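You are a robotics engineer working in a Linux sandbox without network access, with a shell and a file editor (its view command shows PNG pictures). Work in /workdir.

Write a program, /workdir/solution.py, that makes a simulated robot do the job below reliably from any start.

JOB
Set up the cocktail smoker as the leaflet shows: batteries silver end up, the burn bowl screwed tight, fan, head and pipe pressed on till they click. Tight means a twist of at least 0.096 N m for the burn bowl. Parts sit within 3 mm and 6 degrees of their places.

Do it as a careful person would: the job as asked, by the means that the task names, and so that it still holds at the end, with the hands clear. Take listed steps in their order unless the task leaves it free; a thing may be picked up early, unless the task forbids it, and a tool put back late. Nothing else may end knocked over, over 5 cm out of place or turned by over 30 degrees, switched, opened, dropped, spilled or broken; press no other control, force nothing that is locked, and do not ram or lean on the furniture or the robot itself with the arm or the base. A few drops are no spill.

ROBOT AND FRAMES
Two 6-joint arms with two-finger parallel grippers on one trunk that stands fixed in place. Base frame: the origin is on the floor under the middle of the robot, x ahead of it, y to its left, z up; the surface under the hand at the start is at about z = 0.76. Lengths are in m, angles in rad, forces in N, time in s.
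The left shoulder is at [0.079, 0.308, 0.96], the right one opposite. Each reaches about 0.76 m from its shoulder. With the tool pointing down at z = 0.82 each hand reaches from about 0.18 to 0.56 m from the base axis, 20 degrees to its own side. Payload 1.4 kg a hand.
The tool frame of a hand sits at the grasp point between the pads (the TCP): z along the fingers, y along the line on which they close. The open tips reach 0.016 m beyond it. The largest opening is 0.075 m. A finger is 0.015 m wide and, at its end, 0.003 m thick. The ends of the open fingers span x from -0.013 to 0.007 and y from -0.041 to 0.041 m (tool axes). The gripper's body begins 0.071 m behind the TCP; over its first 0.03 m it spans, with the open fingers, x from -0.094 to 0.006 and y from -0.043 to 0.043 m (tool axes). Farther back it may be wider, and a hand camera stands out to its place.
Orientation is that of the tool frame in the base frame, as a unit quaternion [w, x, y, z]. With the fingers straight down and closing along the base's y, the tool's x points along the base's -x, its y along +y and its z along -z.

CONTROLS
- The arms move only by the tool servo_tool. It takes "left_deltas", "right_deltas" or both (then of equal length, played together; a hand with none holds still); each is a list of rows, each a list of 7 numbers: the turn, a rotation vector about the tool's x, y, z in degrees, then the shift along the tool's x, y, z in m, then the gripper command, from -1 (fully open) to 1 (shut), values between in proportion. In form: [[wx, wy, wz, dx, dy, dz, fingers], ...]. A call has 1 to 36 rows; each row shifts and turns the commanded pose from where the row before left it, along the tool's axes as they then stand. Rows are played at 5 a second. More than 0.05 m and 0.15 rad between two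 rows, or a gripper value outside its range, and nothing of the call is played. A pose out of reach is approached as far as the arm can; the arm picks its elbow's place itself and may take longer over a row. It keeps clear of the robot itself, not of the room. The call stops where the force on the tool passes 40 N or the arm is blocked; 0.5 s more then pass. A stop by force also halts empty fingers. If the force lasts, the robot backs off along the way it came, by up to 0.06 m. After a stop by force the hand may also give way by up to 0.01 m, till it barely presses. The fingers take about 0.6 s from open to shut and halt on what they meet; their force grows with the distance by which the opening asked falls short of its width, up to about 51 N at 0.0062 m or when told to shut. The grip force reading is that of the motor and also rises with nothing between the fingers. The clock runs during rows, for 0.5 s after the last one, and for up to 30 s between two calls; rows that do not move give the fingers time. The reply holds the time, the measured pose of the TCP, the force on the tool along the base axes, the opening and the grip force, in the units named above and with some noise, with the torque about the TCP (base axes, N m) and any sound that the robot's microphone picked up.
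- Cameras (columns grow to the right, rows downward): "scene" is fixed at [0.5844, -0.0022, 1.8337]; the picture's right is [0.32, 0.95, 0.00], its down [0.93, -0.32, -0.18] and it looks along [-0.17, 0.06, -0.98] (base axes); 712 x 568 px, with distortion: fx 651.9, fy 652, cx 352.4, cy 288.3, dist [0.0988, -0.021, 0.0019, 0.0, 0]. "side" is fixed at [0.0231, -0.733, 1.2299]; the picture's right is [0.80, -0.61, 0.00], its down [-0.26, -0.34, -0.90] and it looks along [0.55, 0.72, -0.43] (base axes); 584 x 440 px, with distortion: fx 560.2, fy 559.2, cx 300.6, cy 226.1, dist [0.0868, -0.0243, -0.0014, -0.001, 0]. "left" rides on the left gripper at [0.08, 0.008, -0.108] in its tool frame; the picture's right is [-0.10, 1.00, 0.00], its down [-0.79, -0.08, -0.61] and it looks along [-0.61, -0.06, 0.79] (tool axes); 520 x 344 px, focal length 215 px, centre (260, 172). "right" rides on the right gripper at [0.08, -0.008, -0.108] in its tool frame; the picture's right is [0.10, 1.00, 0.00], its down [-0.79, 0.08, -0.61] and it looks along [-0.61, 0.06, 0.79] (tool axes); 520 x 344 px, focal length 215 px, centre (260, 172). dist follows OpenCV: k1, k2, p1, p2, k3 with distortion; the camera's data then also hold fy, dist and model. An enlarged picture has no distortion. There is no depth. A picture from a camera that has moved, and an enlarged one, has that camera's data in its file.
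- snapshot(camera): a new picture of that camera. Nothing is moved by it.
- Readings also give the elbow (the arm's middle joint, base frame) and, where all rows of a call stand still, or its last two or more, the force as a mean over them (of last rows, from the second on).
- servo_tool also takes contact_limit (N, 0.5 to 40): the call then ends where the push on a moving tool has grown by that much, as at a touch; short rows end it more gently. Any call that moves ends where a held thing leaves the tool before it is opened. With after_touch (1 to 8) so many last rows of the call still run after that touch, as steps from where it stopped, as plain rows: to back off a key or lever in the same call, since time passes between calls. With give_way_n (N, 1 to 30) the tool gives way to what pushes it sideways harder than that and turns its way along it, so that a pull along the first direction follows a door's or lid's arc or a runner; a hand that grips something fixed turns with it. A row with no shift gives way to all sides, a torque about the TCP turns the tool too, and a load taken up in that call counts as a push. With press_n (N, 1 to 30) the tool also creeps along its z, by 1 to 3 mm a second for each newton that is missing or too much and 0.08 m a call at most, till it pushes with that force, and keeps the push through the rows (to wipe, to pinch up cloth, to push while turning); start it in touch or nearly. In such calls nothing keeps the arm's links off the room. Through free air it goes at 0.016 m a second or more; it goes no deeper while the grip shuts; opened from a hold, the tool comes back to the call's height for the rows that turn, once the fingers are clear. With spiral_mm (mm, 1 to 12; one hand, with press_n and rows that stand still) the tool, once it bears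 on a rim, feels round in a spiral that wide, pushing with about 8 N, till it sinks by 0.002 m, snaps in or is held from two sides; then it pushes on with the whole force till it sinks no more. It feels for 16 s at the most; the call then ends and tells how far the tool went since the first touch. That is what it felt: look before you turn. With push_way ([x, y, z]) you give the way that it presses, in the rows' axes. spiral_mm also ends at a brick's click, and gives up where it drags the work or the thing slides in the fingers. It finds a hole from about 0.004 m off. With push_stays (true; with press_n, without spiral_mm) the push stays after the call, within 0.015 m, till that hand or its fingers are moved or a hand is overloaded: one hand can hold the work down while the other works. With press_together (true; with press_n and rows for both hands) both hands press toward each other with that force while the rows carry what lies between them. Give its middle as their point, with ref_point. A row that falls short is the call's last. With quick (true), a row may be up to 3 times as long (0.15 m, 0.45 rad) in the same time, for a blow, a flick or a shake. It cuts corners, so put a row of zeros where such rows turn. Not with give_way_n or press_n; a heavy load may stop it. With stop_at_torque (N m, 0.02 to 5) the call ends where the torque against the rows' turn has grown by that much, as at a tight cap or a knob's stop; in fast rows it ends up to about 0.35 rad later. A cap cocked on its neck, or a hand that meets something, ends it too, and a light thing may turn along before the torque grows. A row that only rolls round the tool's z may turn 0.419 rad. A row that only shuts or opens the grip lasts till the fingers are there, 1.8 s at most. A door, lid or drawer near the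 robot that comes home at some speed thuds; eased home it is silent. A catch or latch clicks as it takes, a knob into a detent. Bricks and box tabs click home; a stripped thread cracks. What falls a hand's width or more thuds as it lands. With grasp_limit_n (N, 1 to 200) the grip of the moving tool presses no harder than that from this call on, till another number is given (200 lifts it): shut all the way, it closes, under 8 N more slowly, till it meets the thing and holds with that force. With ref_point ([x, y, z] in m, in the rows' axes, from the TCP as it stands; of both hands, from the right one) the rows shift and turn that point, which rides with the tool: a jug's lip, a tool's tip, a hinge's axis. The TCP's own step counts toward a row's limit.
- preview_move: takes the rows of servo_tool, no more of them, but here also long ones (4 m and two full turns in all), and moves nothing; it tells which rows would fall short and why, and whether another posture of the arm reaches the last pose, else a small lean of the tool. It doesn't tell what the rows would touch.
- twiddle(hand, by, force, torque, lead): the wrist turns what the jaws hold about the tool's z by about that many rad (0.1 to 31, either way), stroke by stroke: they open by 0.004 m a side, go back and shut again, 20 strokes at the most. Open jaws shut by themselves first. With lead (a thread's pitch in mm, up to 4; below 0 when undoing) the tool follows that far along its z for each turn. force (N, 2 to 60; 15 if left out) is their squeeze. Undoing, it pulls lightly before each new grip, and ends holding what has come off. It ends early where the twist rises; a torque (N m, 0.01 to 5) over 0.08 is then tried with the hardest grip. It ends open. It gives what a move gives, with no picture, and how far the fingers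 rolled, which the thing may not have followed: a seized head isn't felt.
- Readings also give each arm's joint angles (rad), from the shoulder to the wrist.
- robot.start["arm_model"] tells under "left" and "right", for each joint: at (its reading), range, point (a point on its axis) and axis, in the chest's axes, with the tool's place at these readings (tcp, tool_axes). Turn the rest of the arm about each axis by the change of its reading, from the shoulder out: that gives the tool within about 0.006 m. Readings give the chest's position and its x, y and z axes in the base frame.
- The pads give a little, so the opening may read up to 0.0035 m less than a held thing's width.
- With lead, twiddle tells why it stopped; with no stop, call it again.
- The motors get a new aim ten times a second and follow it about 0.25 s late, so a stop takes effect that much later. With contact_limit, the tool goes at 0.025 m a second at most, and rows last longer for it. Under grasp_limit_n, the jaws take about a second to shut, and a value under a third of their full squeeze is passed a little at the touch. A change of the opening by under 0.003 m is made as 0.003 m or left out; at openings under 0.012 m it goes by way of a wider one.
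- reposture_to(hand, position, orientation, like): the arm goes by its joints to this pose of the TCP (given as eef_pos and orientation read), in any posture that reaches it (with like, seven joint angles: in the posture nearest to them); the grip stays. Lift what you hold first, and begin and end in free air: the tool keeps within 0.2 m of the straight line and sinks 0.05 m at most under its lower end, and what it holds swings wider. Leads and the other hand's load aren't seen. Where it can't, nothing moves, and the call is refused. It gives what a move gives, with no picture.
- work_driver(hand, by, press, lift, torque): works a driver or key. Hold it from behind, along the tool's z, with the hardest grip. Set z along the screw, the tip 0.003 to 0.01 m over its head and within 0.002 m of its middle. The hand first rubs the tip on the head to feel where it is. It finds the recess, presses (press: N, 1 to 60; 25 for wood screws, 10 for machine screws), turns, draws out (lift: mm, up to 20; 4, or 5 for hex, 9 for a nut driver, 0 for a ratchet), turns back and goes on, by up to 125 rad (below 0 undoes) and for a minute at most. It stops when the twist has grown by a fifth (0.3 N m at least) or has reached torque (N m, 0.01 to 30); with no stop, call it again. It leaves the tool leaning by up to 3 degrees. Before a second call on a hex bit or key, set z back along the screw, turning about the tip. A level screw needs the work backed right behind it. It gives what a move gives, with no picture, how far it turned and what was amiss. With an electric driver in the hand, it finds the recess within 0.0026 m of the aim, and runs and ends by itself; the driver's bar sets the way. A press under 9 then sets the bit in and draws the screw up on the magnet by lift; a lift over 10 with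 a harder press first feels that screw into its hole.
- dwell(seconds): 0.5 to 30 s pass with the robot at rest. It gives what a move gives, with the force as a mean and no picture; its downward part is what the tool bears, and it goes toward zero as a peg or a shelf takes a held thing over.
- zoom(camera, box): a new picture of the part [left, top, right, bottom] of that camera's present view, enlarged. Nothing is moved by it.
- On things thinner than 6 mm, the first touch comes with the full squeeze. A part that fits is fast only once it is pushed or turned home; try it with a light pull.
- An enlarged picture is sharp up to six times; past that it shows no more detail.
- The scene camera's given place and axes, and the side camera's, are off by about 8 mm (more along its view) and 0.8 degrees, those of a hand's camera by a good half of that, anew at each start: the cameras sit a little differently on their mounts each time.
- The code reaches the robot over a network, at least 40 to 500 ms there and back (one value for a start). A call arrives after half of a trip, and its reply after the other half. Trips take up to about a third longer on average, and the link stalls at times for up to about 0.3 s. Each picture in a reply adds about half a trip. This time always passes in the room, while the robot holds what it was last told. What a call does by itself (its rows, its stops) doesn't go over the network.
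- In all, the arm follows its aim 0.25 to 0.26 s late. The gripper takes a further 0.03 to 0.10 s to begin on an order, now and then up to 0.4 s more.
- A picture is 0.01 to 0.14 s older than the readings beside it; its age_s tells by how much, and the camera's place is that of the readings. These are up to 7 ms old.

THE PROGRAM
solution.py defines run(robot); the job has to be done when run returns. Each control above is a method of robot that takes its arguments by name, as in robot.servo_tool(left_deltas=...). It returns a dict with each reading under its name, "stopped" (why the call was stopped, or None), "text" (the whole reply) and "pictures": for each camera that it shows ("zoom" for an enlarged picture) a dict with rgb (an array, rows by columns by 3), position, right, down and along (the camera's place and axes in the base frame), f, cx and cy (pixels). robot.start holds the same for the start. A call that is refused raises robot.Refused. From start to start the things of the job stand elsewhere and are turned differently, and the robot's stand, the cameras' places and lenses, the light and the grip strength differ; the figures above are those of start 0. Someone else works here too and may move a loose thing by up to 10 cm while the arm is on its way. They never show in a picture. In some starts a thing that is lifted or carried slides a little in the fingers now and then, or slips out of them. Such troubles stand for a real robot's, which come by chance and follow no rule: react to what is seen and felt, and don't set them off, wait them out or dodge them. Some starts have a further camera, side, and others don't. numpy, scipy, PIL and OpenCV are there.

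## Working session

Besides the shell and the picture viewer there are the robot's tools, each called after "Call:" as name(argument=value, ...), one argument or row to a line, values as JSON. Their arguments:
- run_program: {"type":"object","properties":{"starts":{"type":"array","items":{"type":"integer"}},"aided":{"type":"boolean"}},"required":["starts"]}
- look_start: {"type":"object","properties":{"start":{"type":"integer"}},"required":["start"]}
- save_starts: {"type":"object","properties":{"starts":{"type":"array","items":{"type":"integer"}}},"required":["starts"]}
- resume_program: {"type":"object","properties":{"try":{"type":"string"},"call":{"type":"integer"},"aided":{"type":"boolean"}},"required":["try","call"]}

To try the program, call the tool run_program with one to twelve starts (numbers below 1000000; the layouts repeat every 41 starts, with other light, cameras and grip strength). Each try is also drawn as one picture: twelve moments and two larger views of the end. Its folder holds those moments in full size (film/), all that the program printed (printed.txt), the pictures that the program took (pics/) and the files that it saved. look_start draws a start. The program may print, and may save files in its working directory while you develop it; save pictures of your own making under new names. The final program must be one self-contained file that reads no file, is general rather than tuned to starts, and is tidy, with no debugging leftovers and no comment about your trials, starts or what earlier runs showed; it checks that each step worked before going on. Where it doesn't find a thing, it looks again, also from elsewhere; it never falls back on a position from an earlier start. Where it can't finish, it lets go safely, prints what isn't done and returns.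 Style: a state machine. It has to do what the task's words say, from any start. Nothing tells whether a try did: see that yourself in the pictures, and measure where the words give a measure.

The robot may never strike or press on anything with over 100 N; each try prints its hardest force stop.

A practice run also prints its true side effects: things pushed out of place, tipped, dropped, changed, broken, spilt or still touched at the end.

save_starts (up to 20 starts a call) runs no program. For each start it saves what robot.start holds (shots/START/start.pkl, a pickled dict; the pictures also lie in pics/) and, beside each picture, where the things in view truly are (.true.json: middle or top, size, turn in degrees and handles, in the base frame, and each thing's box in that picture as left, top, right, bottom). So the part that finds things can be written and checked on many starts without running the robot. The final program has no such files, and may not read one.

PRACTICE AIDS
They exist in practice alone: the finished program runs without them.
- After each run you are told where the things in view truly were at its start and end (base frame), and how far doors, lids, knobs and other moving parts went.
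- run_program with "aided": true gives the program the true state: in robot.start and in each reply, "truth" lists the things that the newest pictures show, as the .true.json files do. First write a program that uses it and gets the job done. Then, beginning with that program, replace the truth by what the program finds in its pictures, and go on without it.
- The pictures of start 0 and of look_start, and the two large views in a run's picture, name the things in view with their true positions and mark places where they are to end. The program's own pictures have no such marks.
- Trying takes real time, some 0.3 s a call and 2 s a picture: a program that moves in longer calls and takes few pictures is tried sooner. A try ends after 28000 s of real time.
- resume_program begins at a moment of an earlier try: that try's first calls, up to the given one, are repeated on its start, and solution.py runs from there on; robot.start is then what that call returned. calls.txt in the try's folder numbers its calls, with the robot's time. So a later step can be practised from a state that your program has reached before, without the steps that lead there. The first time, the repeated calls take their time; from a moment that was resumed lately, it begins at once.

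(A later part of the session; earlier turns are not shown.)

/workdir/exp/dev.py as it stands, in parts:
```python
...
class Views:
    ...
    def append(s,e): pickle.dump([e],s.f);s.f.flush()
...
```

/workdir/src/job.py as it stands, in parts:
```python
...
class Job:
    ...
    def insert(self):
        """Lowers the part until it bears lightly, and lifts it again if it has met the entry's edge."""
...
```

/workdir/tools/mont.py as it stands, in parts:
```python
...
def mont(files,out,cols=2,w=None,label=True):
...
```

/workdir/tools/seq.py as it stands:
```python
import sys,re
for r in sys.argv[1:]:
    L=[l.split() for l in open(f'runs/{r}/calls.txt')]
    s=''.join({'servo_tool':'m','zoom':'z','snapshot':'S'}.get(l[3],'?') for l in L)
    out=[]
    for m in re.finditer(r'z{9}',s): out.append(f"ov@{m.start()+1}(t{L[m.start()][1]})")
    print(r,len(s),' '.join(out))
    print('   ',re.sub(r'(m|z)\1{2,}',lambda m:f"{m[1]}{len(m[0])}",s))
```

```bash
cd /workdir && cat > tmp/end062.py <<'E'
import numpy as np
N=['bat1','bat2','pellet','glass','ice','dome','fan','head','bowl','pipe']
nom=np.array([(62.6,10.2),(62.6,-10.2),(100,0),(-62,0),(-62,0),(-62,0),(94,0),(82,0),(100,0),(-2.7,0)])
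E={40:[(540,13),(520,11),(532,-26),(520,137),(521,136),(521,137),(532,-19),(531,-7),(532,-25),(525,76)],
167:[(543,-72),(523,-71),(530,-109),(543,53),(544,52),(542,53),(530,-103),(532,-91),(531,-109),(538,-7)],
171:[(532,59),(512,57),(527,22),(509,182),(510,182),(509,182),(526,27),(525,39),(527,22),(517,123)],
175:[(537,-52),(517,-51),(525,-90),(535,73),(535,71),(536,73),(525,-83),(526,-71),(525,-89),(531,12)],
179:[(523,-49),(503,-47),(510,-85),(521,76),(521,76),(522,77),(511,-79),(512,-67),(510,-85),(518,17)],
183:[(523,-77),(503,-75),(508,-113),(527,48),(528,49),(527,49),(510,-107),(511,-95),(508,-113),(520,-12)],
187:[(551,-89),(531,-87),(535,-125),(555,36),(555,37),(555,36),(537,-119),(539,-107),(536,-125),(548,-24)],
191:[(554,-68),(534,-66),(539,-104),(558,57),(558,57),(557,57),(540,-98),(541,-86),(539,-104),(550,-3)],
194:[(538,53),(518,51),(532,15),(515,177),(515,175),(516,176),(531,21),(530,33),(532,15),(521,116)],
197:[(527,-67),(507,-66),(515,-104),(526,58),(527,57),(525,58),(515,-98),(516,-86),(515,-104),(522,-2)]}
print('    ',*[f'{n:>6}' for n in N],' ice-glass')
for s,p in E.items():
    p=np.array(p,float)@[1,1j];q=nom@[1,1j];k=[0,1,6,7,8,9]
    r=((p[k]-p[k].mean())*np.conj(q[k]-q[k].mean())).sum();r/=abs(r)
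    d=abs((p-p[k].mean())/r+q[k].mean()-q)
    print(f'{s:3}','',*[f'{v:6.1f}' for v in d],f'{abs(p[4]-p[3]):8.1f}', f'{np.degrees(np.angle(r)):.1f}')
E
python tmp/end062.py; python tools/seq.py $(cd runs; ls -d 062_*) | cut -c1-600; cmp solution.py old/final_062.py && echo same; ls runs/062_start40; head -c 1500 runs/062_start40/calls.txt
```

```text
       bat1   bat2 pellet  glass    ice   dome    fan   head   bowl   pipe  ice-glass
 40     0.3    0.5    0.8    1.1    0.3    0.8    0.3    0.4    0.5    1.1      1.4 -85.9
167     0.5    0.1    0.4    0.9    1.8    0.5    0.8    0.3    0.6    0.4      1.4 -94.2
171     1.0    0.7    1.1    1.7    0.7    1.7    0.2    0.3    1.1    0.6      1.0 -84.4
175     0.5    0.3    0.8    0.6    1.6    1.5    0.3    0.2    0.3    1.3      2.0 -93.5
179     0.5    0.1    0.3    1.6    1.6    0.8    0.3    0.4    0.3    0.3      0.0 -94.3
183     0.2    0.2    0.8    0.3    1.7    1.2    0.6    0.4    0.8    0.9      1.4 -96.4
187     0.2    0.4    1.5    0.3    1.3    0.3    0.3    0.6    0.5    0.9      1.0 -96.6
191     0.5    0.7    0.4    1.2    1.2    0.2    0.3    0.5    0.4    1.0      0.0 -96.2
194     0.1    0.2    0.2    1.2    0.9    1.4    0.4    0.3    0.2    0.9      2.0 -83.9
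197     0.6    0.1    0.3    0.4    1.2    1.0    0.1    0.1    0.3    0.5      1.4 -94.0
062_start167 763 ov@3(t7.4) ov@64(t90.4) ov@75(t113.2) ov@85(t149.3) ov@625(t1056.7)
    mmz9mSz3mSz3mSz3mSz3mSz3mmSz3mSz3mSz3mSz3mSz3mz10mz9mz9mzmzm8SzzSz4m6zSz3m5zSz3m9Sz3Sz3mzmzm7SzzSz4m3zSz3mzSz3m13Sz3Sz3mzmzm6SzzSz4m3zSz3mmzSz3m11Sz3Sz3mzzmzm6SzzSz4m3zSz3mSz3Sz3m9Sz3Sz3mzmzm6SzzSz4m3zSz3m5zSz3mmSz3Sz3m56Sz3Sz3mzmzm8SzzSz4m3zSz3mzSz3m7Sz3Sz3mzmzm8Sz3Sz3m7Sz6m7zzmzm7Sz3Sz3m6Sz4m4Sz4m4Sz3Sz3mzmzm6Sz3Sz3m6Sz4mSz4m5Sz3Sz3mzmzm11z9mzzmzm9Sz3Sz3m5Sz4mSz4mSz4m4Sz3Sz3mzzmzm10zmzm10Sz3Sz3m4Sz4mSz4m13Sz3Sz3mm
062_start171 813 ov@3(t6.3) ov@64(t79.5) ov@75(t99.7) ov@85(t133.9) ov@95(t139.1) ov@177(t241.7) ov@187(t249.6) ov@197(t261.1)
    mmz9mSz3mSz3mSz3mSz3mSz3mmSz3mSz3mSz3mSz3mSz3mz10mz9mz9mz9mzmzm9SzzSz4m3zSz3mmzSz3mSz3Sz3m8Sz3Sz3mzmzm8z9mz9mz9mzzmzm9SzzSz4m5zSz3m6zSz3m10Sz3Sz3mmzmzm8SzzSz4m6zSz3mzSz3m9Sz3Sz3mzzmzm8SzzSz4m6zSz3m3zSz3m12Sz3Sz3m3Szzm12Sz3Sz3mzmzm7SzzSz4m4zSz3m3zSz3mmSz3Sz3m63Sz3Sz3mzmzm8SzzSz4m4zSz3m3zSz3mmzSz3mSz3Sz3m6Sz3Sz3mzmzm7Sz3Sz3m3Sz4m4Sz3Sz3mzmzm7Sz3Sz3mmSz4m5Sz3Sz3m4Szzm6Sz3Sz3mzmzm9Sz3Sz3m6Sz4mSz4m4Sz3Sz3mzzmzm8zmzm8Sz3Sz3m6Sz4mmSz4m13Sz3Sz3mm
062_start175 767 ov@3(t7.6) ov@64(t90.5) ov@75(t112.6) ov@85(t142.8)
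    mmz9mSz3mSz3mSz3mSz3mSz3mmSz3mSz3mSz3mSz3mSz3mz10mz9mz9mzmzm8SzzSz4m3zSz3m4zSz3m11Sz3Sz3mzmzm6SzzSz4m4Sz3Sz3mmzSz3m9Sz3Sz3mmzmzm9SzzSz4m6Sz3Sz3mzSz3m11Sz3Sz3mzzmzm7SzzSz4m6zSz3m5zSz3m10Sz3Sz3mzmzm7SzzSz4mmSz3Sz3mmSz3Sz3m58Sz3Sz3mzmzm7SzzSz4m3zSz3m3zSz3m7Sz3Sz3mzmzm8Sz3Sz3m5Sz3Sz3m4Sz3Sz3mzmzm6Sz3Sz3m3Sz4mmSz4m5Sz3Sz3mzmzm6Sz3Sz3m5Sz4mSz4m5Sz4mSz4m4Sz3Sz3mzzmzm8zmzm9Sz3Sz3m5Sz4m3Sz3Sz3m3Sz4m3Sz3Sz3m3Sz4m5Sz3Sz3m6Sz4mmSz4m14Sz3Sz3mm
062_start179 725 ov@3(t7.1) ov@64(t74.4) ov@75(t92.7) ov@201(t285.9)
    mmz9mSz3mSz3mSz3mSz3mSz3mmSz3mSz3mSz3mSz3mSz3mz10mz9mzmzm8SzzSz4m6zSz3m5zSz3m9Sz3Sz3mzmzm6SzzSz4m6zSz3m4zSz3m9Sz3Sz3mmzmz9mzmzm7SzzSz4m3zSz3m12Sz3Sz3mzzmzm8SzzSz4m6zSz3mzSz3m11Sz3Sz3mzmzm6SzzSz4m3zSz3mzSz3m5zSz3mmSz3Sz3m58Sz3Sz3mzmzm8SzzSz4m4zSz3mzSz3m7Sz3Sz3mzmzm9Sz3Sz3m3Sz4m5Sz4mSz3Sz3mSz4m3Sz4m4Sz3Sz3mzmzm6Sz3Sz3m6Sz4m5Sz3Sz3m4Szzm6Sz3Sz3mzmzm6Sz3Sz3m6Sz4m4Sz3Sz3mzzmzm9zmzm9Sz3Sz3m3Sz4m14Sz3Sz3mm
062_start183 748 ov@3(t6.9) ov@64(t80.6) ov@75(t101.4) ov@328(t474.8)
    mmz9mSz3mSz3mSz3mSz3mSz3mmSz3mSz3mSz3mSz3mSz3mz10mz9mzmzm10SzzSz4m4zSz3m4zSz3m9Sz3Sz3mzmzm9SzzSz4m3zSz3m10Sz3Sz3mzmzm9SzzSz4m3zSz3m4zSz3mmzSz3m11Sz3Sz3mzzmzm6SzzSz4m5zSz3m5zSz3m3zSz3mSz3Sz3m8Sz3Sz3mzmmz9mzmzm7SzzSz4m4zSz3m3zSz3mmSz3Sz3m55Sz3Sz3mzmzm6SzzSz4m4zSz3mmzSz3m7Sz3Sz3mzmzm8Sz3Sz3m4Sz4m4Sz3Sz3mzmzm6Sz3Sz3m4Sz4m5Sz3Sz3mzmzm9Sz3Sz3m6Sz4m5Sz4m3Sz4m4Sz3Sz3mzzmzm10zmzm10Sz3Sz3m6Sz4m4Sz4m3Sz3Sz3mmSz4m3Sz3Sz3m3Sz4m8Sz3Sz3mm
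062_start187 726 ov@3(t7.5) ov@64(t80.1) ov@75(t100.8) ov@85(t107.1)
    mmz9mSz3mSz3mSz3mSz3mSz3mmSz3mSz3mSz3mSz3mSz3mz10mz9mz9mzmzm8SzzSz4m5Sz3Sz3m9Sz3Sz3mzmzm8SzzSz4m4zSz3mmzSz3m9Sz3Sz3mmzmzm8SzzSz4m3zSz3m11Sz3Sz3mzzmzm6SzzSz4m3zSz3mzSz3mSz3Sz3mSz4m5zSz3m12Sz3Sz3m3Szzm10Sz3Sz3mzmzm6SzzSz4m4zSz3m3zSz3mmSz3Sz3m60Sz3Sz3mzmzm9SzzSz4mmzSz3m7Sz3Sz3mzmzm8Sz3Sz3m6Sz4mSz4m4Sz3Sz3mzmzm6Sz3Sz3m4Sz4m5Sz4m5Sz3Sz3mzmzm6Sz3Sz3m4Sz4mSz4m3Sz4m5Sz4m6Sz3Sz3mzzmzm9zmzm8Sz3Sz3m4Sz4m8Sz3Sz3mm
062_start191 730 ov@3(t7.4) ov@64(t78.4) ov@75(t99.0)
    mmz9mSz3mSz3mSz3mSz3mSz3mmSz3mSz3mSz3mSz3mSz3mz10mz9mzmzm8SzzSz4m5zSz3mzSz3m9Sz3Sz3mzmzm7SzzSz4m3zSz3m3zSz3m9Sz3Sz3mmzmzm7SzzSz4m4zSz3m9Sz3Sz3mzzmzm6SzzSz4m6zSz3m4zSz3m12Sz3Sz3m3Szzm10Sz3Sz3mzmzm7SzzSz4m6zSz3mzSz3mmSz3Sz3m64Sz3Sz3mzmzm6SzzSz4m5zSz3mmzSz3m7Sz3Sz3mzmzm8Sz3Sz3m6Sz4m3Sz4mmSz4m4Sz3Sz3mzmzm7Sz3Sz3m5Sz4m5Sz4mmSz4m5Sz3Sz3mzmzm6Sz3Sz3m6Sz4mmSz4m4Sz3Sz3mzzm11zmzm11zmzm8Sz3Sz3m3Sz4m15Sz3Sz3mm
062_start194 811 ov@3(t7.5) ov@64(t92.8) ov@75(t116.0)
    mmz9mSz3mSz3mSz3mSz3mSz3mmSz3mSz3mSz3mSz3mSz3mz10mz9mzmzm8Sz3Sz3m5Sz4mSz4m9Sz3Sz3mmzmzm7SzzSz4m6zSz3mzSz3m12Sz3Sz3mmzmzm7Sz3Sz3m3Sz4mmSz4mSz3Sz3mSz4m4Sz4mSz4m9Sz3Sz3mmzzmzm8Sz3Sz3m6Sz4m5Sz4m5Sz4mSz6mSz3Sz3m9SzzSzzSz3mzmzm9SzzSz4m6zSz3mzSz3mmSz3Sz3m62Sz3Sz3mzmzm7SzzSz4m5zSz3m3zSz3m7Sz3Sz3mzmzm7Sz3Sz3m4Sz4m3Sz4m5Sz4m4Sz3Sz3mzmzm6Sz3Sz3m4Sz4m5Sz3Sz3mzmzm8Sz3Sz3m6Sz4m4Sz4mmSz4m4Sz3Sz3mzzmzm9zmzm8Sz3Sz3m3Sz4mSz4m3Sz3Sz3mmSz4m3Sz4m3Sz3Sz3mmSz4mSz4m13Sz3Sz3mm
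062_start197 711 ov@3(t7.3) ov@64(t79.0) ov@75(t99.9) ov@85(t129.2)
    mmz9mSz3mSz3mSz3mSz3mSz3mmSz3mSz3mSz3mSz3mSz3mz10mz9mz9mzmzm7SzzSz4m5zSz3m13Sz3Sz3mzmzm10SzzSz4m3zSz3m5zSz3m9Sz3Sz3mzmzm7SzzSz4mmzSz3m3zSz3m11Sz3Sz3mzzmzm7SzzSz4m3zSz3m12Sz3Sz3m3Szzm9Sz3Sz3mzmzm6SzzSz4m4zSz3mmzSz3mmSz3Sz3m57Sz3Sz3mzmzm7SzzSz4m6zSz3mzSz3m7Sz3Sz3mzmzm8Sz3Sz3m6Sz4m3Sz4m4Sz3Sz3mzmzm7Sz3Sz3m6Sz4mmSz4m5Sz3Sz3mzmzm6Sz3Sz3m6Sz4m3Sz4m4Sz3Sz3mzzmzm8zmzm8Sz3Sz3m5Sz4m6Sz4m14Sz3Sz3mm
062_start40 674 ov@3(t6.9) ov@64(t78.3) ov@75(t97.3) ov@85(t131.5)
    mmz9mSz3mSz3mSz3mSz3mSz3mmSz3mSz3mSz3mSz3mSz3mz10mz9mz9mzmzm8SzzSz4m6zSz3m3zSz3m9Sz3Sz3mzmzm6SzzSz4m4zSz3m5zSz3m9Sz3Sz3mzmzm7SzzSz4mmzSz3m7Sz3Sz3mzzmzm7SzzSz4m4zSz3mmzSz3m9Sz3Sz3mzmzm6SzzSz4m4zSz3m3zSz3mmSz3Sz3m55Sz3Sz3mzmzm7SzzSz4m5zSz3mzSz3mSz3Sz3m6Sz3Sz3mzmzm8Sz3Sz3m3Sz4m3Sz4m4Sz3Sz3mzmzm6Sz3Sz3m5Sz4mmSz4m5Sz3Sz3mzmzm6Sz3Sz3m4Sz4mmSz4m4Sz3Sz3mzzmzm13zmzm8Sz3Sz3m3Sz4m14Sz3Sz3mm
same
calls.txt
film
film.png
pics
printed.txt
solution.py
1 2.9 s servo_tool
2 6.8 s servo_tool
3 6.9 s zoom
4 7.0 s zoom
5 7.2 s zoom
6 7.4 s zoom
7 7.6 s zoom
8 7.8 s zoom
9 8.0 s zoom
10 8.1 s zoom
11 8.3 s zoom
12 29.6 s servo_tool
13 29.7 s snapshot
14 30.2 s zoom
15 30.3 s zoom
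16 30.6 s zoom
17 33.2 s servo_tool
18 33.3 s snapshot
19 33.9 s zoom
20 34.1 s zoom
21 34.3 s zoom
22 38.0 s servo_tool
23 38.1 s snapshot
24 38.6 s zoom
25 38.7 s zoom
26 39.0 s zoom
27 41.8 s servo_tool
28 41.9 s snapshot
29 42.2 s zoom
30 42.4 s zoom
31 42.6 s zoom
32 45.2 s servo_tool
33 45.3 s snapshot
34 45.6 s zoom
35 45.8 s zoom
36 46.0 s zoom
37 50.8 s servo_tool
38 55.2 s servo_tool
39 55.3 s snapshot
40 55.8 s zoom
41 56.0 s zoom
42 56.2 s zoom
43 59.1 s servo_tool
44 59.2 s snapshot
45 59.7 s zoom
46 59.9 s zoom
47 60.1 s zoom
48 64.0 s servo_tool
49 64.1 s snapshot
50 64.5 s zoom
51 64.7 s zoom
52 64.9 s zoom
53 67.9 s servo_tool
54 68.0 s snapshot
55 68.5 s zoom
56 68.6 s zoom
57 68.9 s zoom
58 71.6 s servo_tool
59 71.7 s snapshot
60 72.1 s zoom
61 72.2 s zoom
62 72.5 s zoom
63 78.2 s servo_tool
64 78.3 s zoom
65 80.2 s zoom
66 80.4 s zoom
67 80.6 s zoom
68 80.8 s zoom
69 80.9 s zoom
70 81.1 s zoom
71 81.3 s zoom
72 81.5 s zoom
73 81.7 s zoom
74 97.2 s servo_tool
75 97.3 s zoom
76 97.5 s zoom
77 97.7 s zoom
78 97.8 s zoom
79 98.0 s zoom
80 98.2 s zoom
81 98.4 s zoom
82 98.5 s zoom
83 98.7 s zoom
84 131.4 s servo_tool
85 131.5 s zoom
86 131.7 s zoom
87 131.9 s zoom
88 132.1 s zoom
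89 132.2 s zoom
90 132.4 s zoom
91 132.6 s zoom
92 132.7 s 
```

View /workdir/runs/062_start40/film.png

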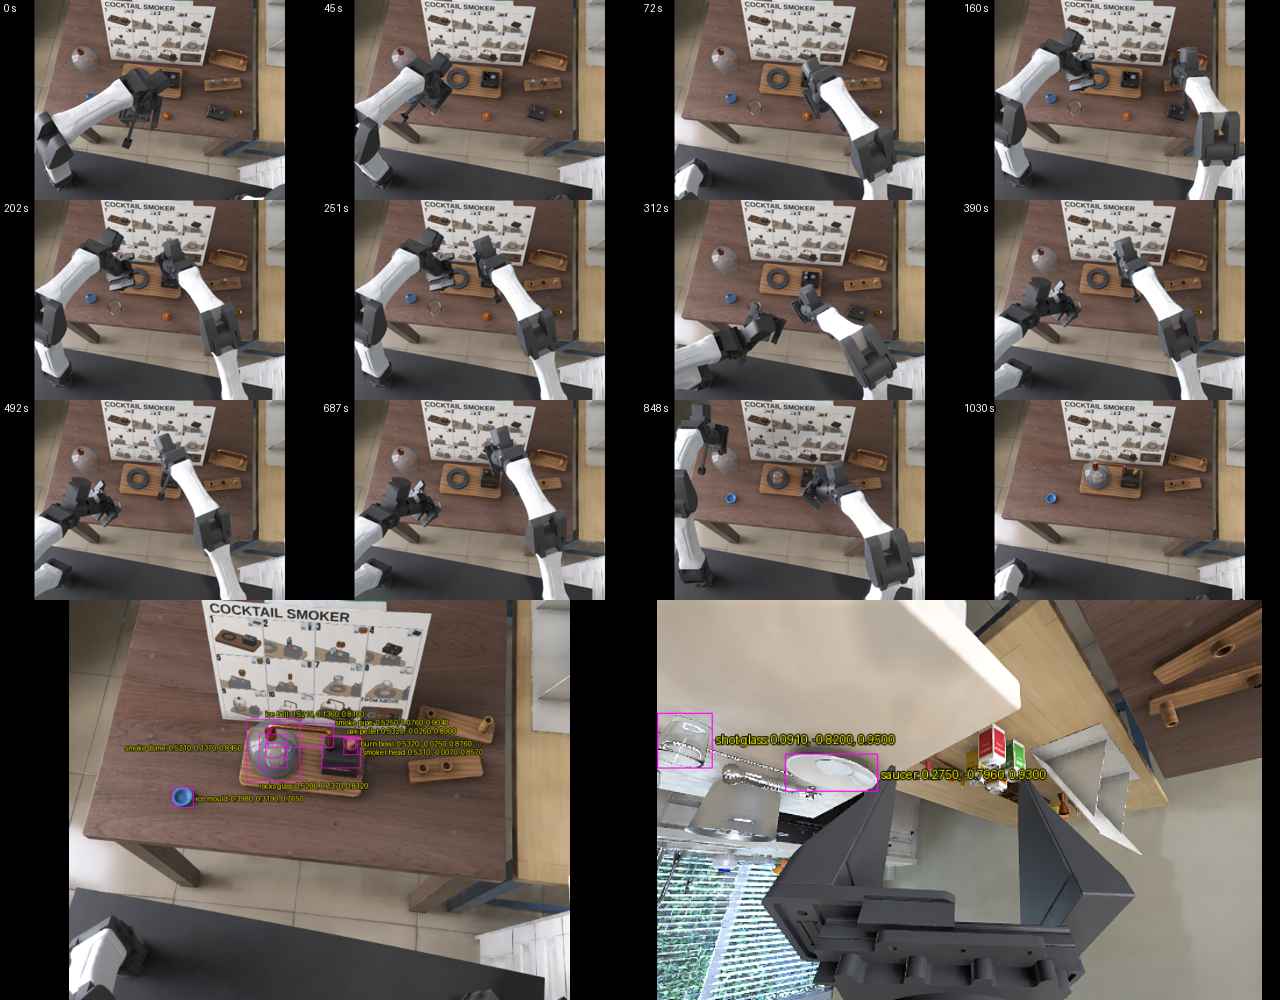

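View /workdir/runs/062_start167/film.png

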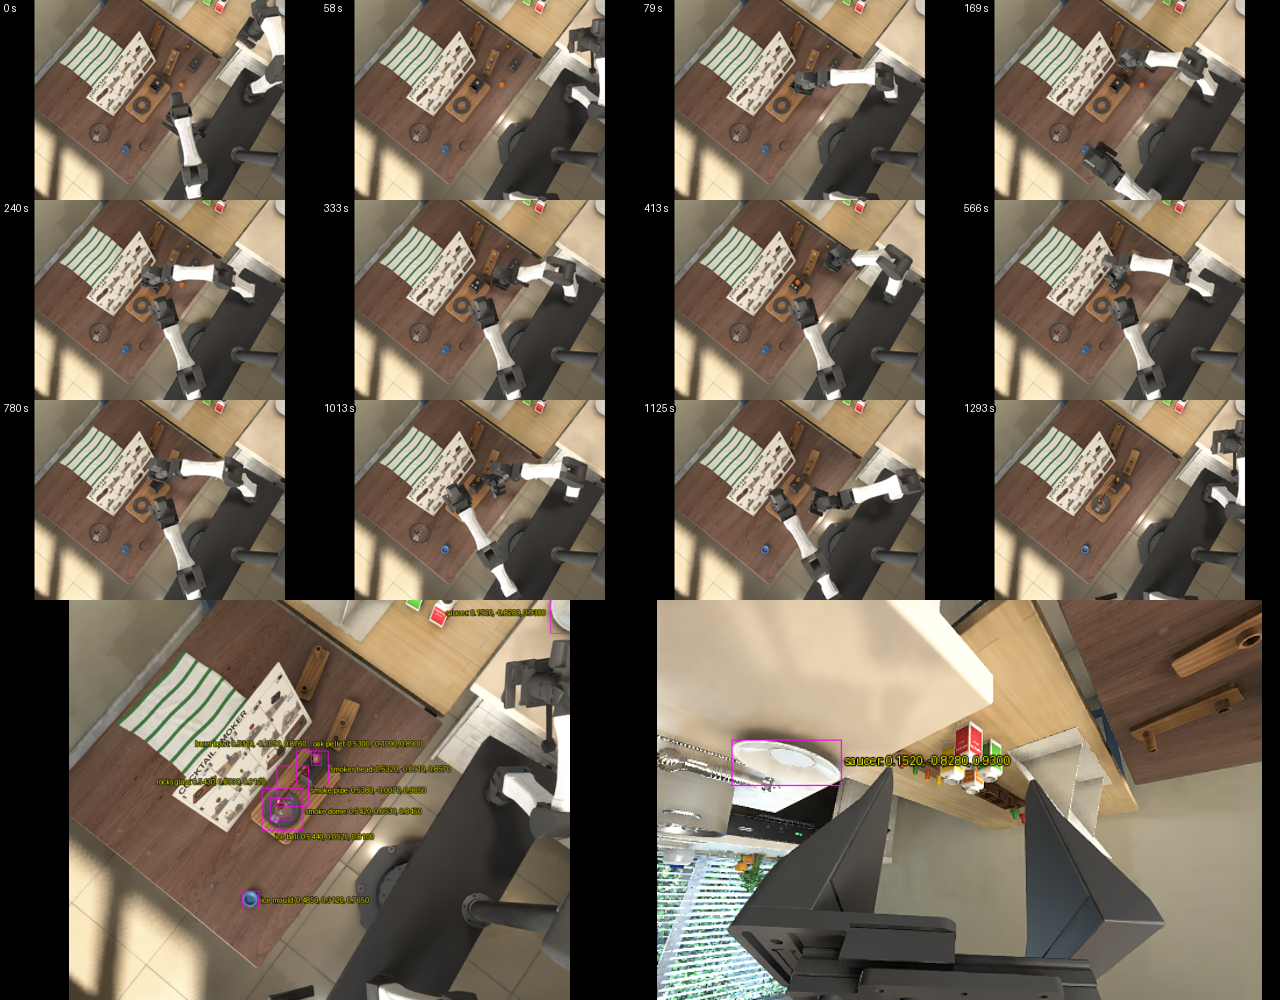

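View /workdir/runs/062_start171/film.png

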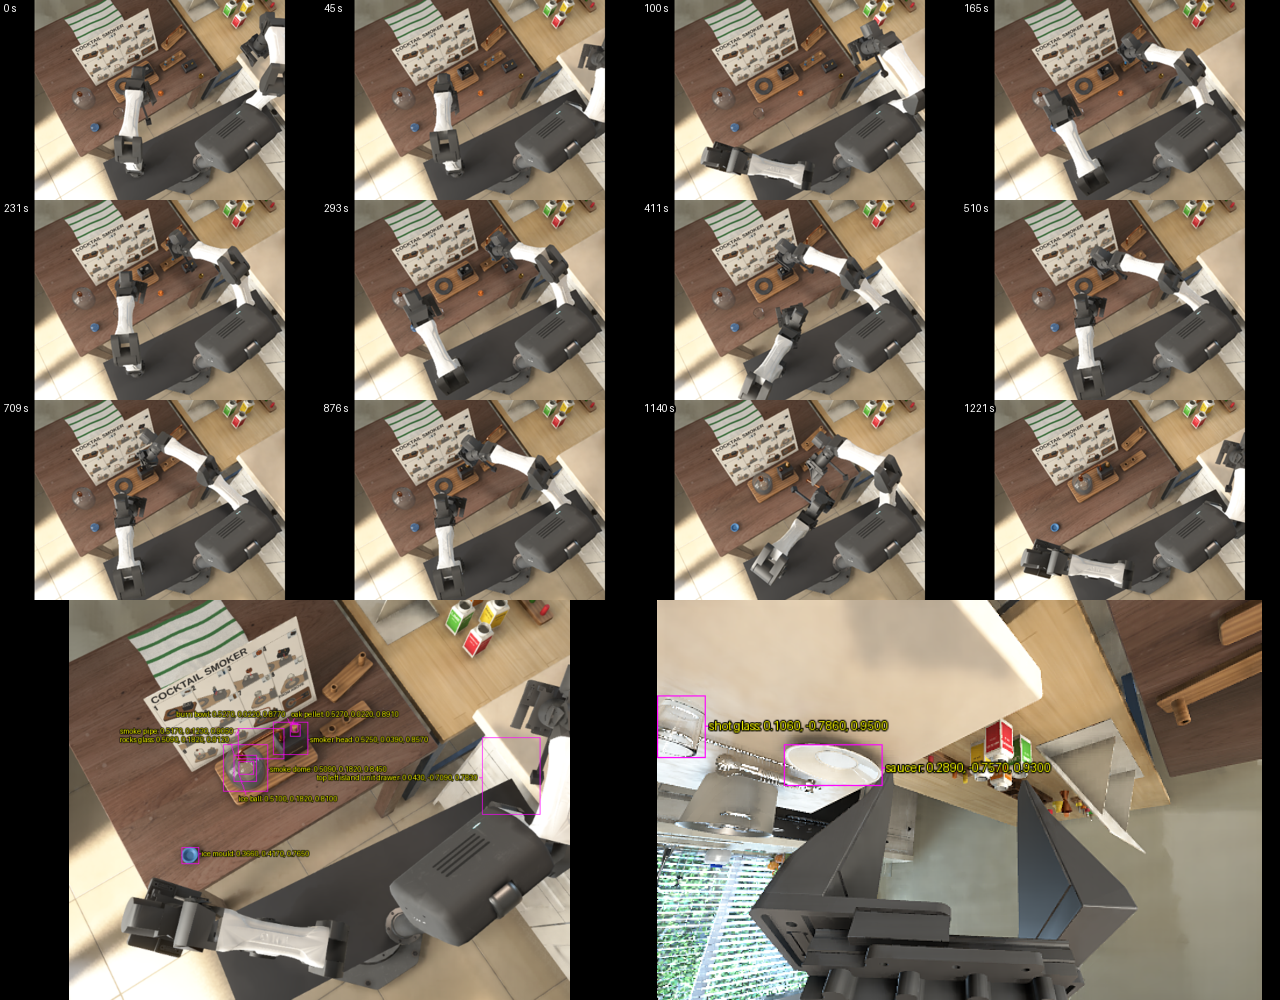

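```bash
cd /workdir && ls runs/062_start171/pics | grep png | wc -l; ls runs/062_start171/pics | grep png | sed -n 150,200p | tr '\n' ' '; echo; cat tools/seq.py; cat tools/mont.py; sed -n '/def screw/,/def recentre/p' solution.py
```

```text
445
221_zoom.png 222_zoom.png 223_zoom.png 224_zoom.png 225_zoom.png 226_zoom.png 229_zoom.png 230_zoom.png 233_zoom.png 244_right.png 245_zoom.png 246_zoom.png 247_left.png 248_zoom.png 249_zoom.png 250_zoom.png 251_zoom.png 258_zoom.png 259_right.png 260_zoom.png 261_zoom.png 262_zoom.png 270_zoom.png 271_right.png 272_zoom.png 273_zoom.png 274_zoom.png 286_left.png 287_zoom.png 288_zoom.png 289_zoom.png 290_right.png 291_zoom.png 292_zoom.png 293_zoom.png 297_zoom.png 299_zoom.png 309_right.png 310_zoom.png 311_zoom.png 312_left.png 313_zoom.png 314_zoom.png 315_zoom.png 316_zoom.png 324_zoom.png 325_right.png 326_zoom.png 327_zoom.png 328_zoom.png 330_zoom.png 
import sys,re
for r in sys.argv[1:]:
    L=[l.split() for l in open(f'runs/{r}/calls.txt')]
    s=''.join({'servo_tool':'m','zoom':'z','snapshot':'S'}.get(l[3],'?') for l in L)
    out=[]
    for m in re.finditer(r'z{9}',s): out.append(f"ov@{m.start()+1}(t{L[m.start()][1]})")
    print(r,len(s),' '.join(out))
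    print('   ',re.sub(r'(m|z)\1{2,}',lambda m:f"{m[1]}{len(m[0])}",s))
import sys
from PIL import Image, ImageDraw
def mont(files,out,cols=2,w=None,label=True):
    ims=[Image.open(f).convert('RGB') if isinstance(f,str) else Image.fromarray(f) for f in files]
    if w: ims=[i.resize((w,int(i.height*w/i.width)),Image.LANCZOS) for i in ims]
    W=max(i.width for i in ims);H=max(i.height for i in ims)
    rows=(len(ims)+cols-1)//cols
    M=Image.new('RGB',(W*cols,H*rows))
    for k,i in enumerate(ims):
        M.paste(i,((k%cols)*W,(k//cols)*H))
        if label and isinstance(files[k],str):
            ImageDraw.Draw(M).text(((k%cols)*W+3,(k//cols)*H+3),'/'.join(files[k].split('/')[-3::2]),fill=(255,255,0))
    M.save(out)
if __name__=='__main__':
    mont(sys.argv[4:],sys.argv[1],int(sys.argv[2]),int(sys.argv[3]) or None)
    def screw(self):
        """One long stroke, with a grip so light that it slips before the thread can strip."""
        if not self.regrip(self.arc[0], 18):
            return State.RECENTRE
        return State.TIGHTEN if self.stroke(*self.arc, 1.1, 0.1) else State.SCREW

    def tighten(self):
        """One short, firmer stroke. The bowl is tight once three in a row have met the twist."""
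        angle = min(self.arc[0], 0.3)
        if not self.regrip(angle, 26):
            return State.RECENTRE
        self.twists = self.twists + 1 if self.stroke(angle, angle - 0.5, 0.8, TWIST) else 0
        return (State.SCREW, State.TIGHTEN, State.TIGHTEN, State.RELEASE)[self.twists]

    def recentre(self):
```

```bash
cd /workdir && python - <<'E'
import re,sys,os
sys.path.insert(0,'tools')
from mont import mont
fs=[]
for st in (40,167,171,175,179,183,187,191,194,197):
    r=f'062_start{st}'
    L=[l.split() for l in open(f'runs/{r}/calls.txt')]
    s=''.join({'servo_tool':'m','zoom':'z','snapshot':'S'}.get(l[3],'?') for l in L)
    m=list(re.finditer(r'SzzzSzzz(?=m{1,2}zmz)',s))[1]
    k=m.start()+1
    for j in (k+3,k+7):
        f=f'runs/{r}/pics/{j:03d}_zoom.png'
        if os.path.exists(f): fs.append(f)
        else: print('no',f)
mont(fs,'tmp/bat062.png',5,380)
E
```

```text
no runs/062_start40/pics/199_zoom.png
no runs/062_start40/pics/203_zoom.png
no runs/062_start171/pics/266_zoom.png
no runs/062_start179/pics/196_zoom.png
no runs/062_start183/pics/183_zoom.png
no runs/062_start183/pics/187_zoom.png
no runs/062_start187/pics/192_zoom.png
no runs/062_start187/pics/196_zoom.png
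no runs/062_start191/pics/184_zoom.png
no runs/062_start194/pics/189_zoom.png
no runs/062_start194/pics/193_zoom.png
no runs/062_start197/pics/196_zoom.png
no runs/062_start197/pics/200_zoom.png
```

View /workdir/tmp/bat062.png

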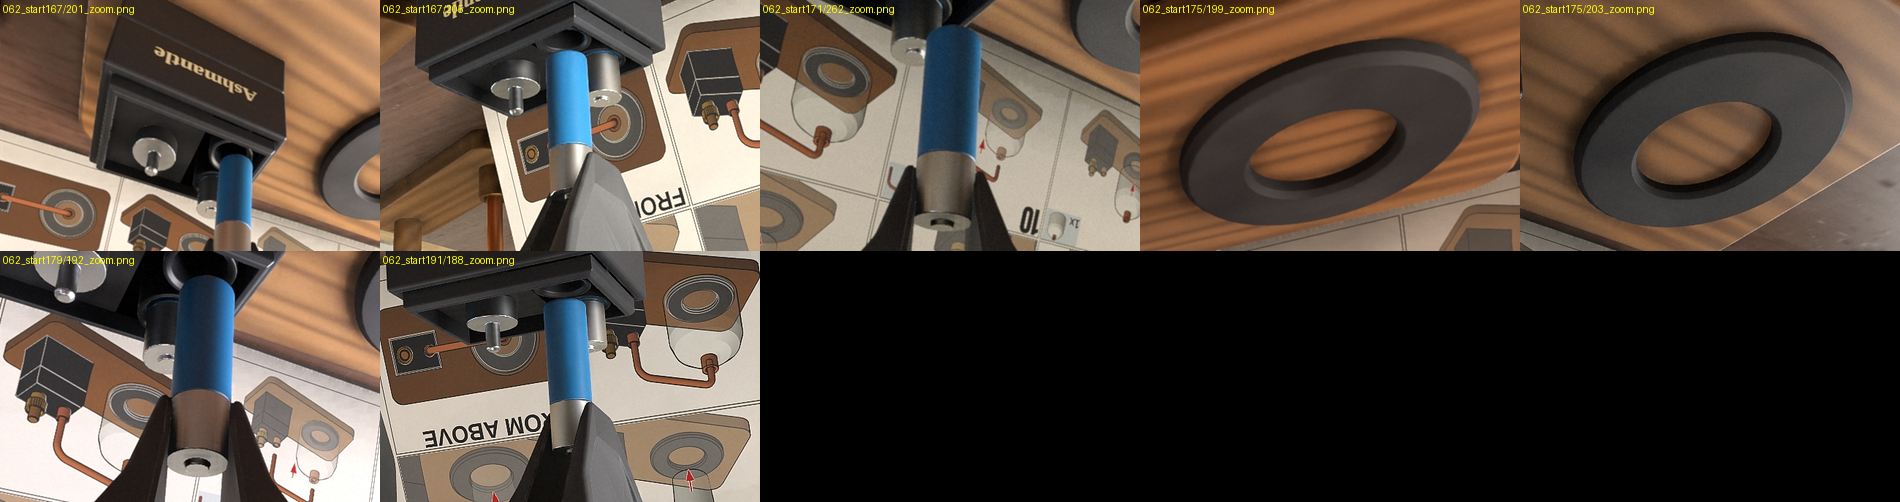

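```bash
cd /workdir && cmp solution.py old/final_062.py && cmp solution.py runs/062_start40/solution.py && echo same && python - <<'E'
import re,sys,os,glob
sys.path.insert(0,'tools')
from mont import mont
fs=[]
for st in (40,167,171,175,179,183,187,191,194,197):
    r=f'062_start{st}'
    L=[l.split() for l in open(f'runs/{r}/calls.txt')]
    s=''.join({'servo_tool':'m','zoom':'z','snapshot':'S'}.get(l[3],'?') for l in L)
    Z=sorted(glob.glob(f'runs/{r}/pics/*_zoom.png'))
    m=list(re.finditer(r'SzzzSzzz(?=m{1,2}zmz)',s))[1]
    n=s[:m.end()].count('z')
    print(st,len(Z),s.count('z'))
    fs+= [Z[n-4],Z[n-1]]
mont(fs,'tmp/bat062b.png',5,380)
E
```

```text
same
40 295 295
167 330 330
171 360 360
175 335 335
179 308 308
183 324 324
187 313 313
191 297 297
194 355 355
197 297 297
```

View /workdir/tmp/bat062b.png

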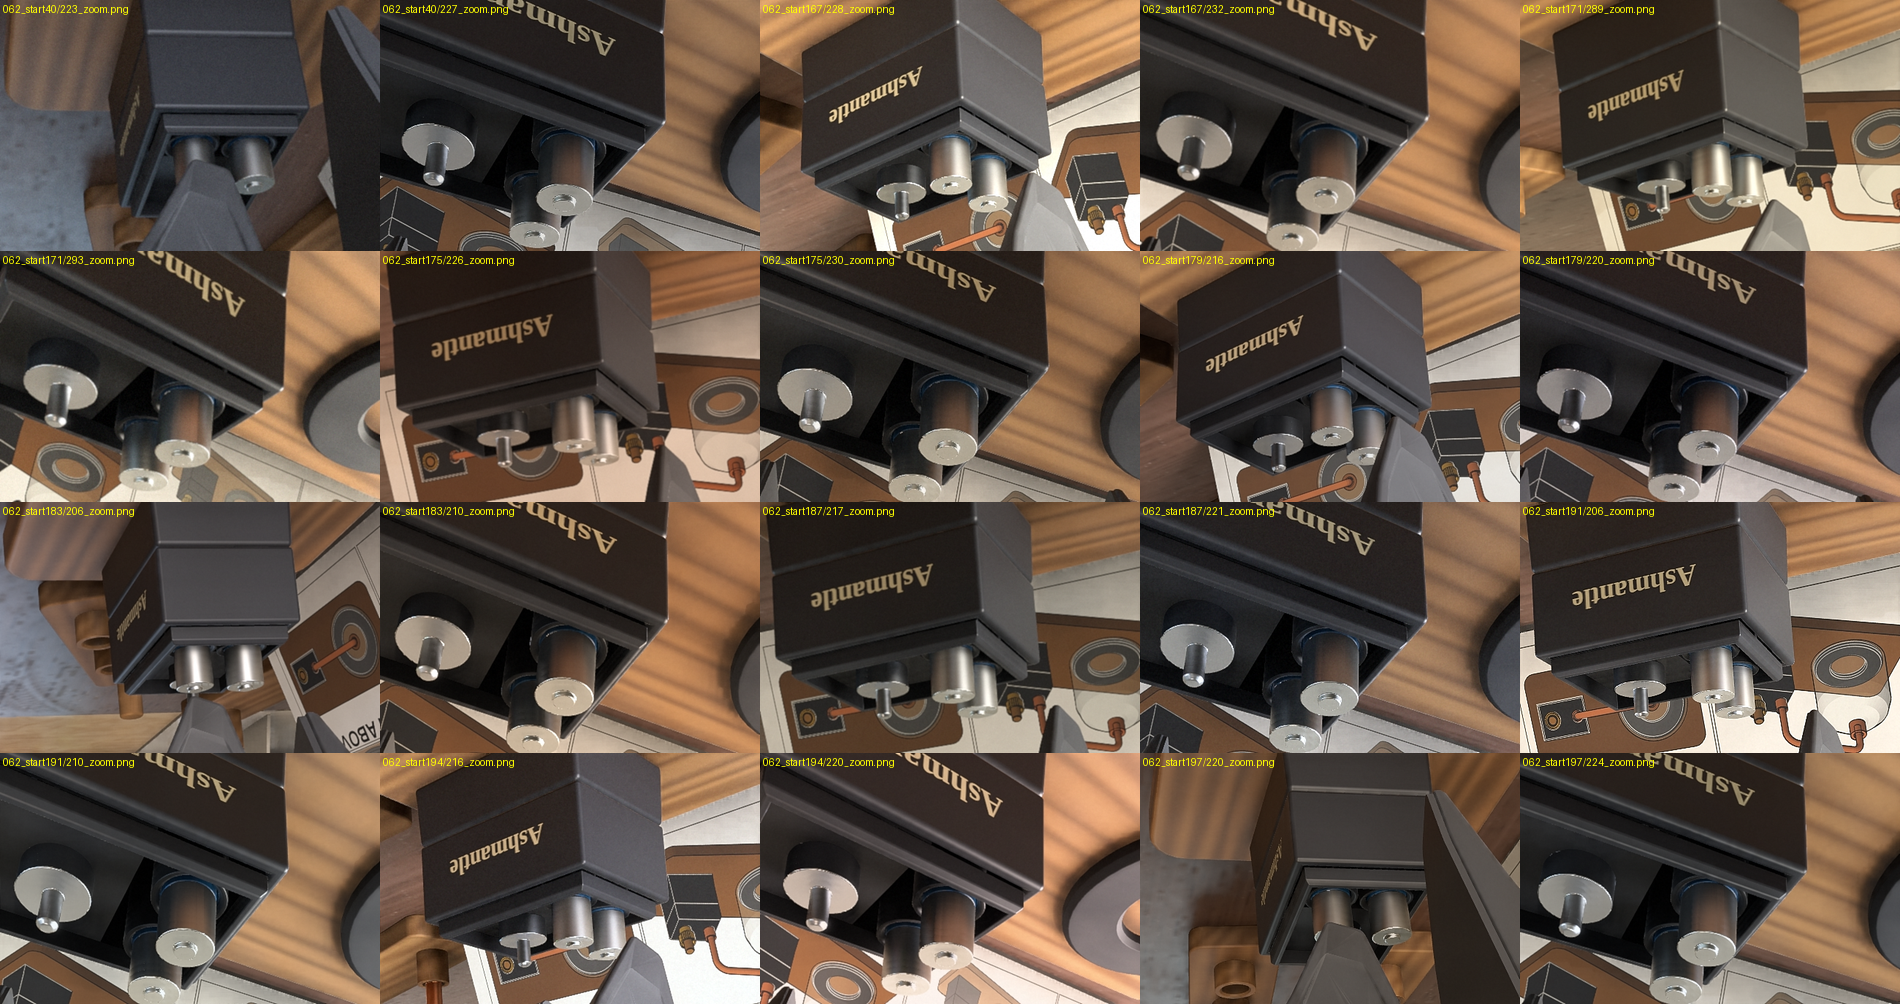

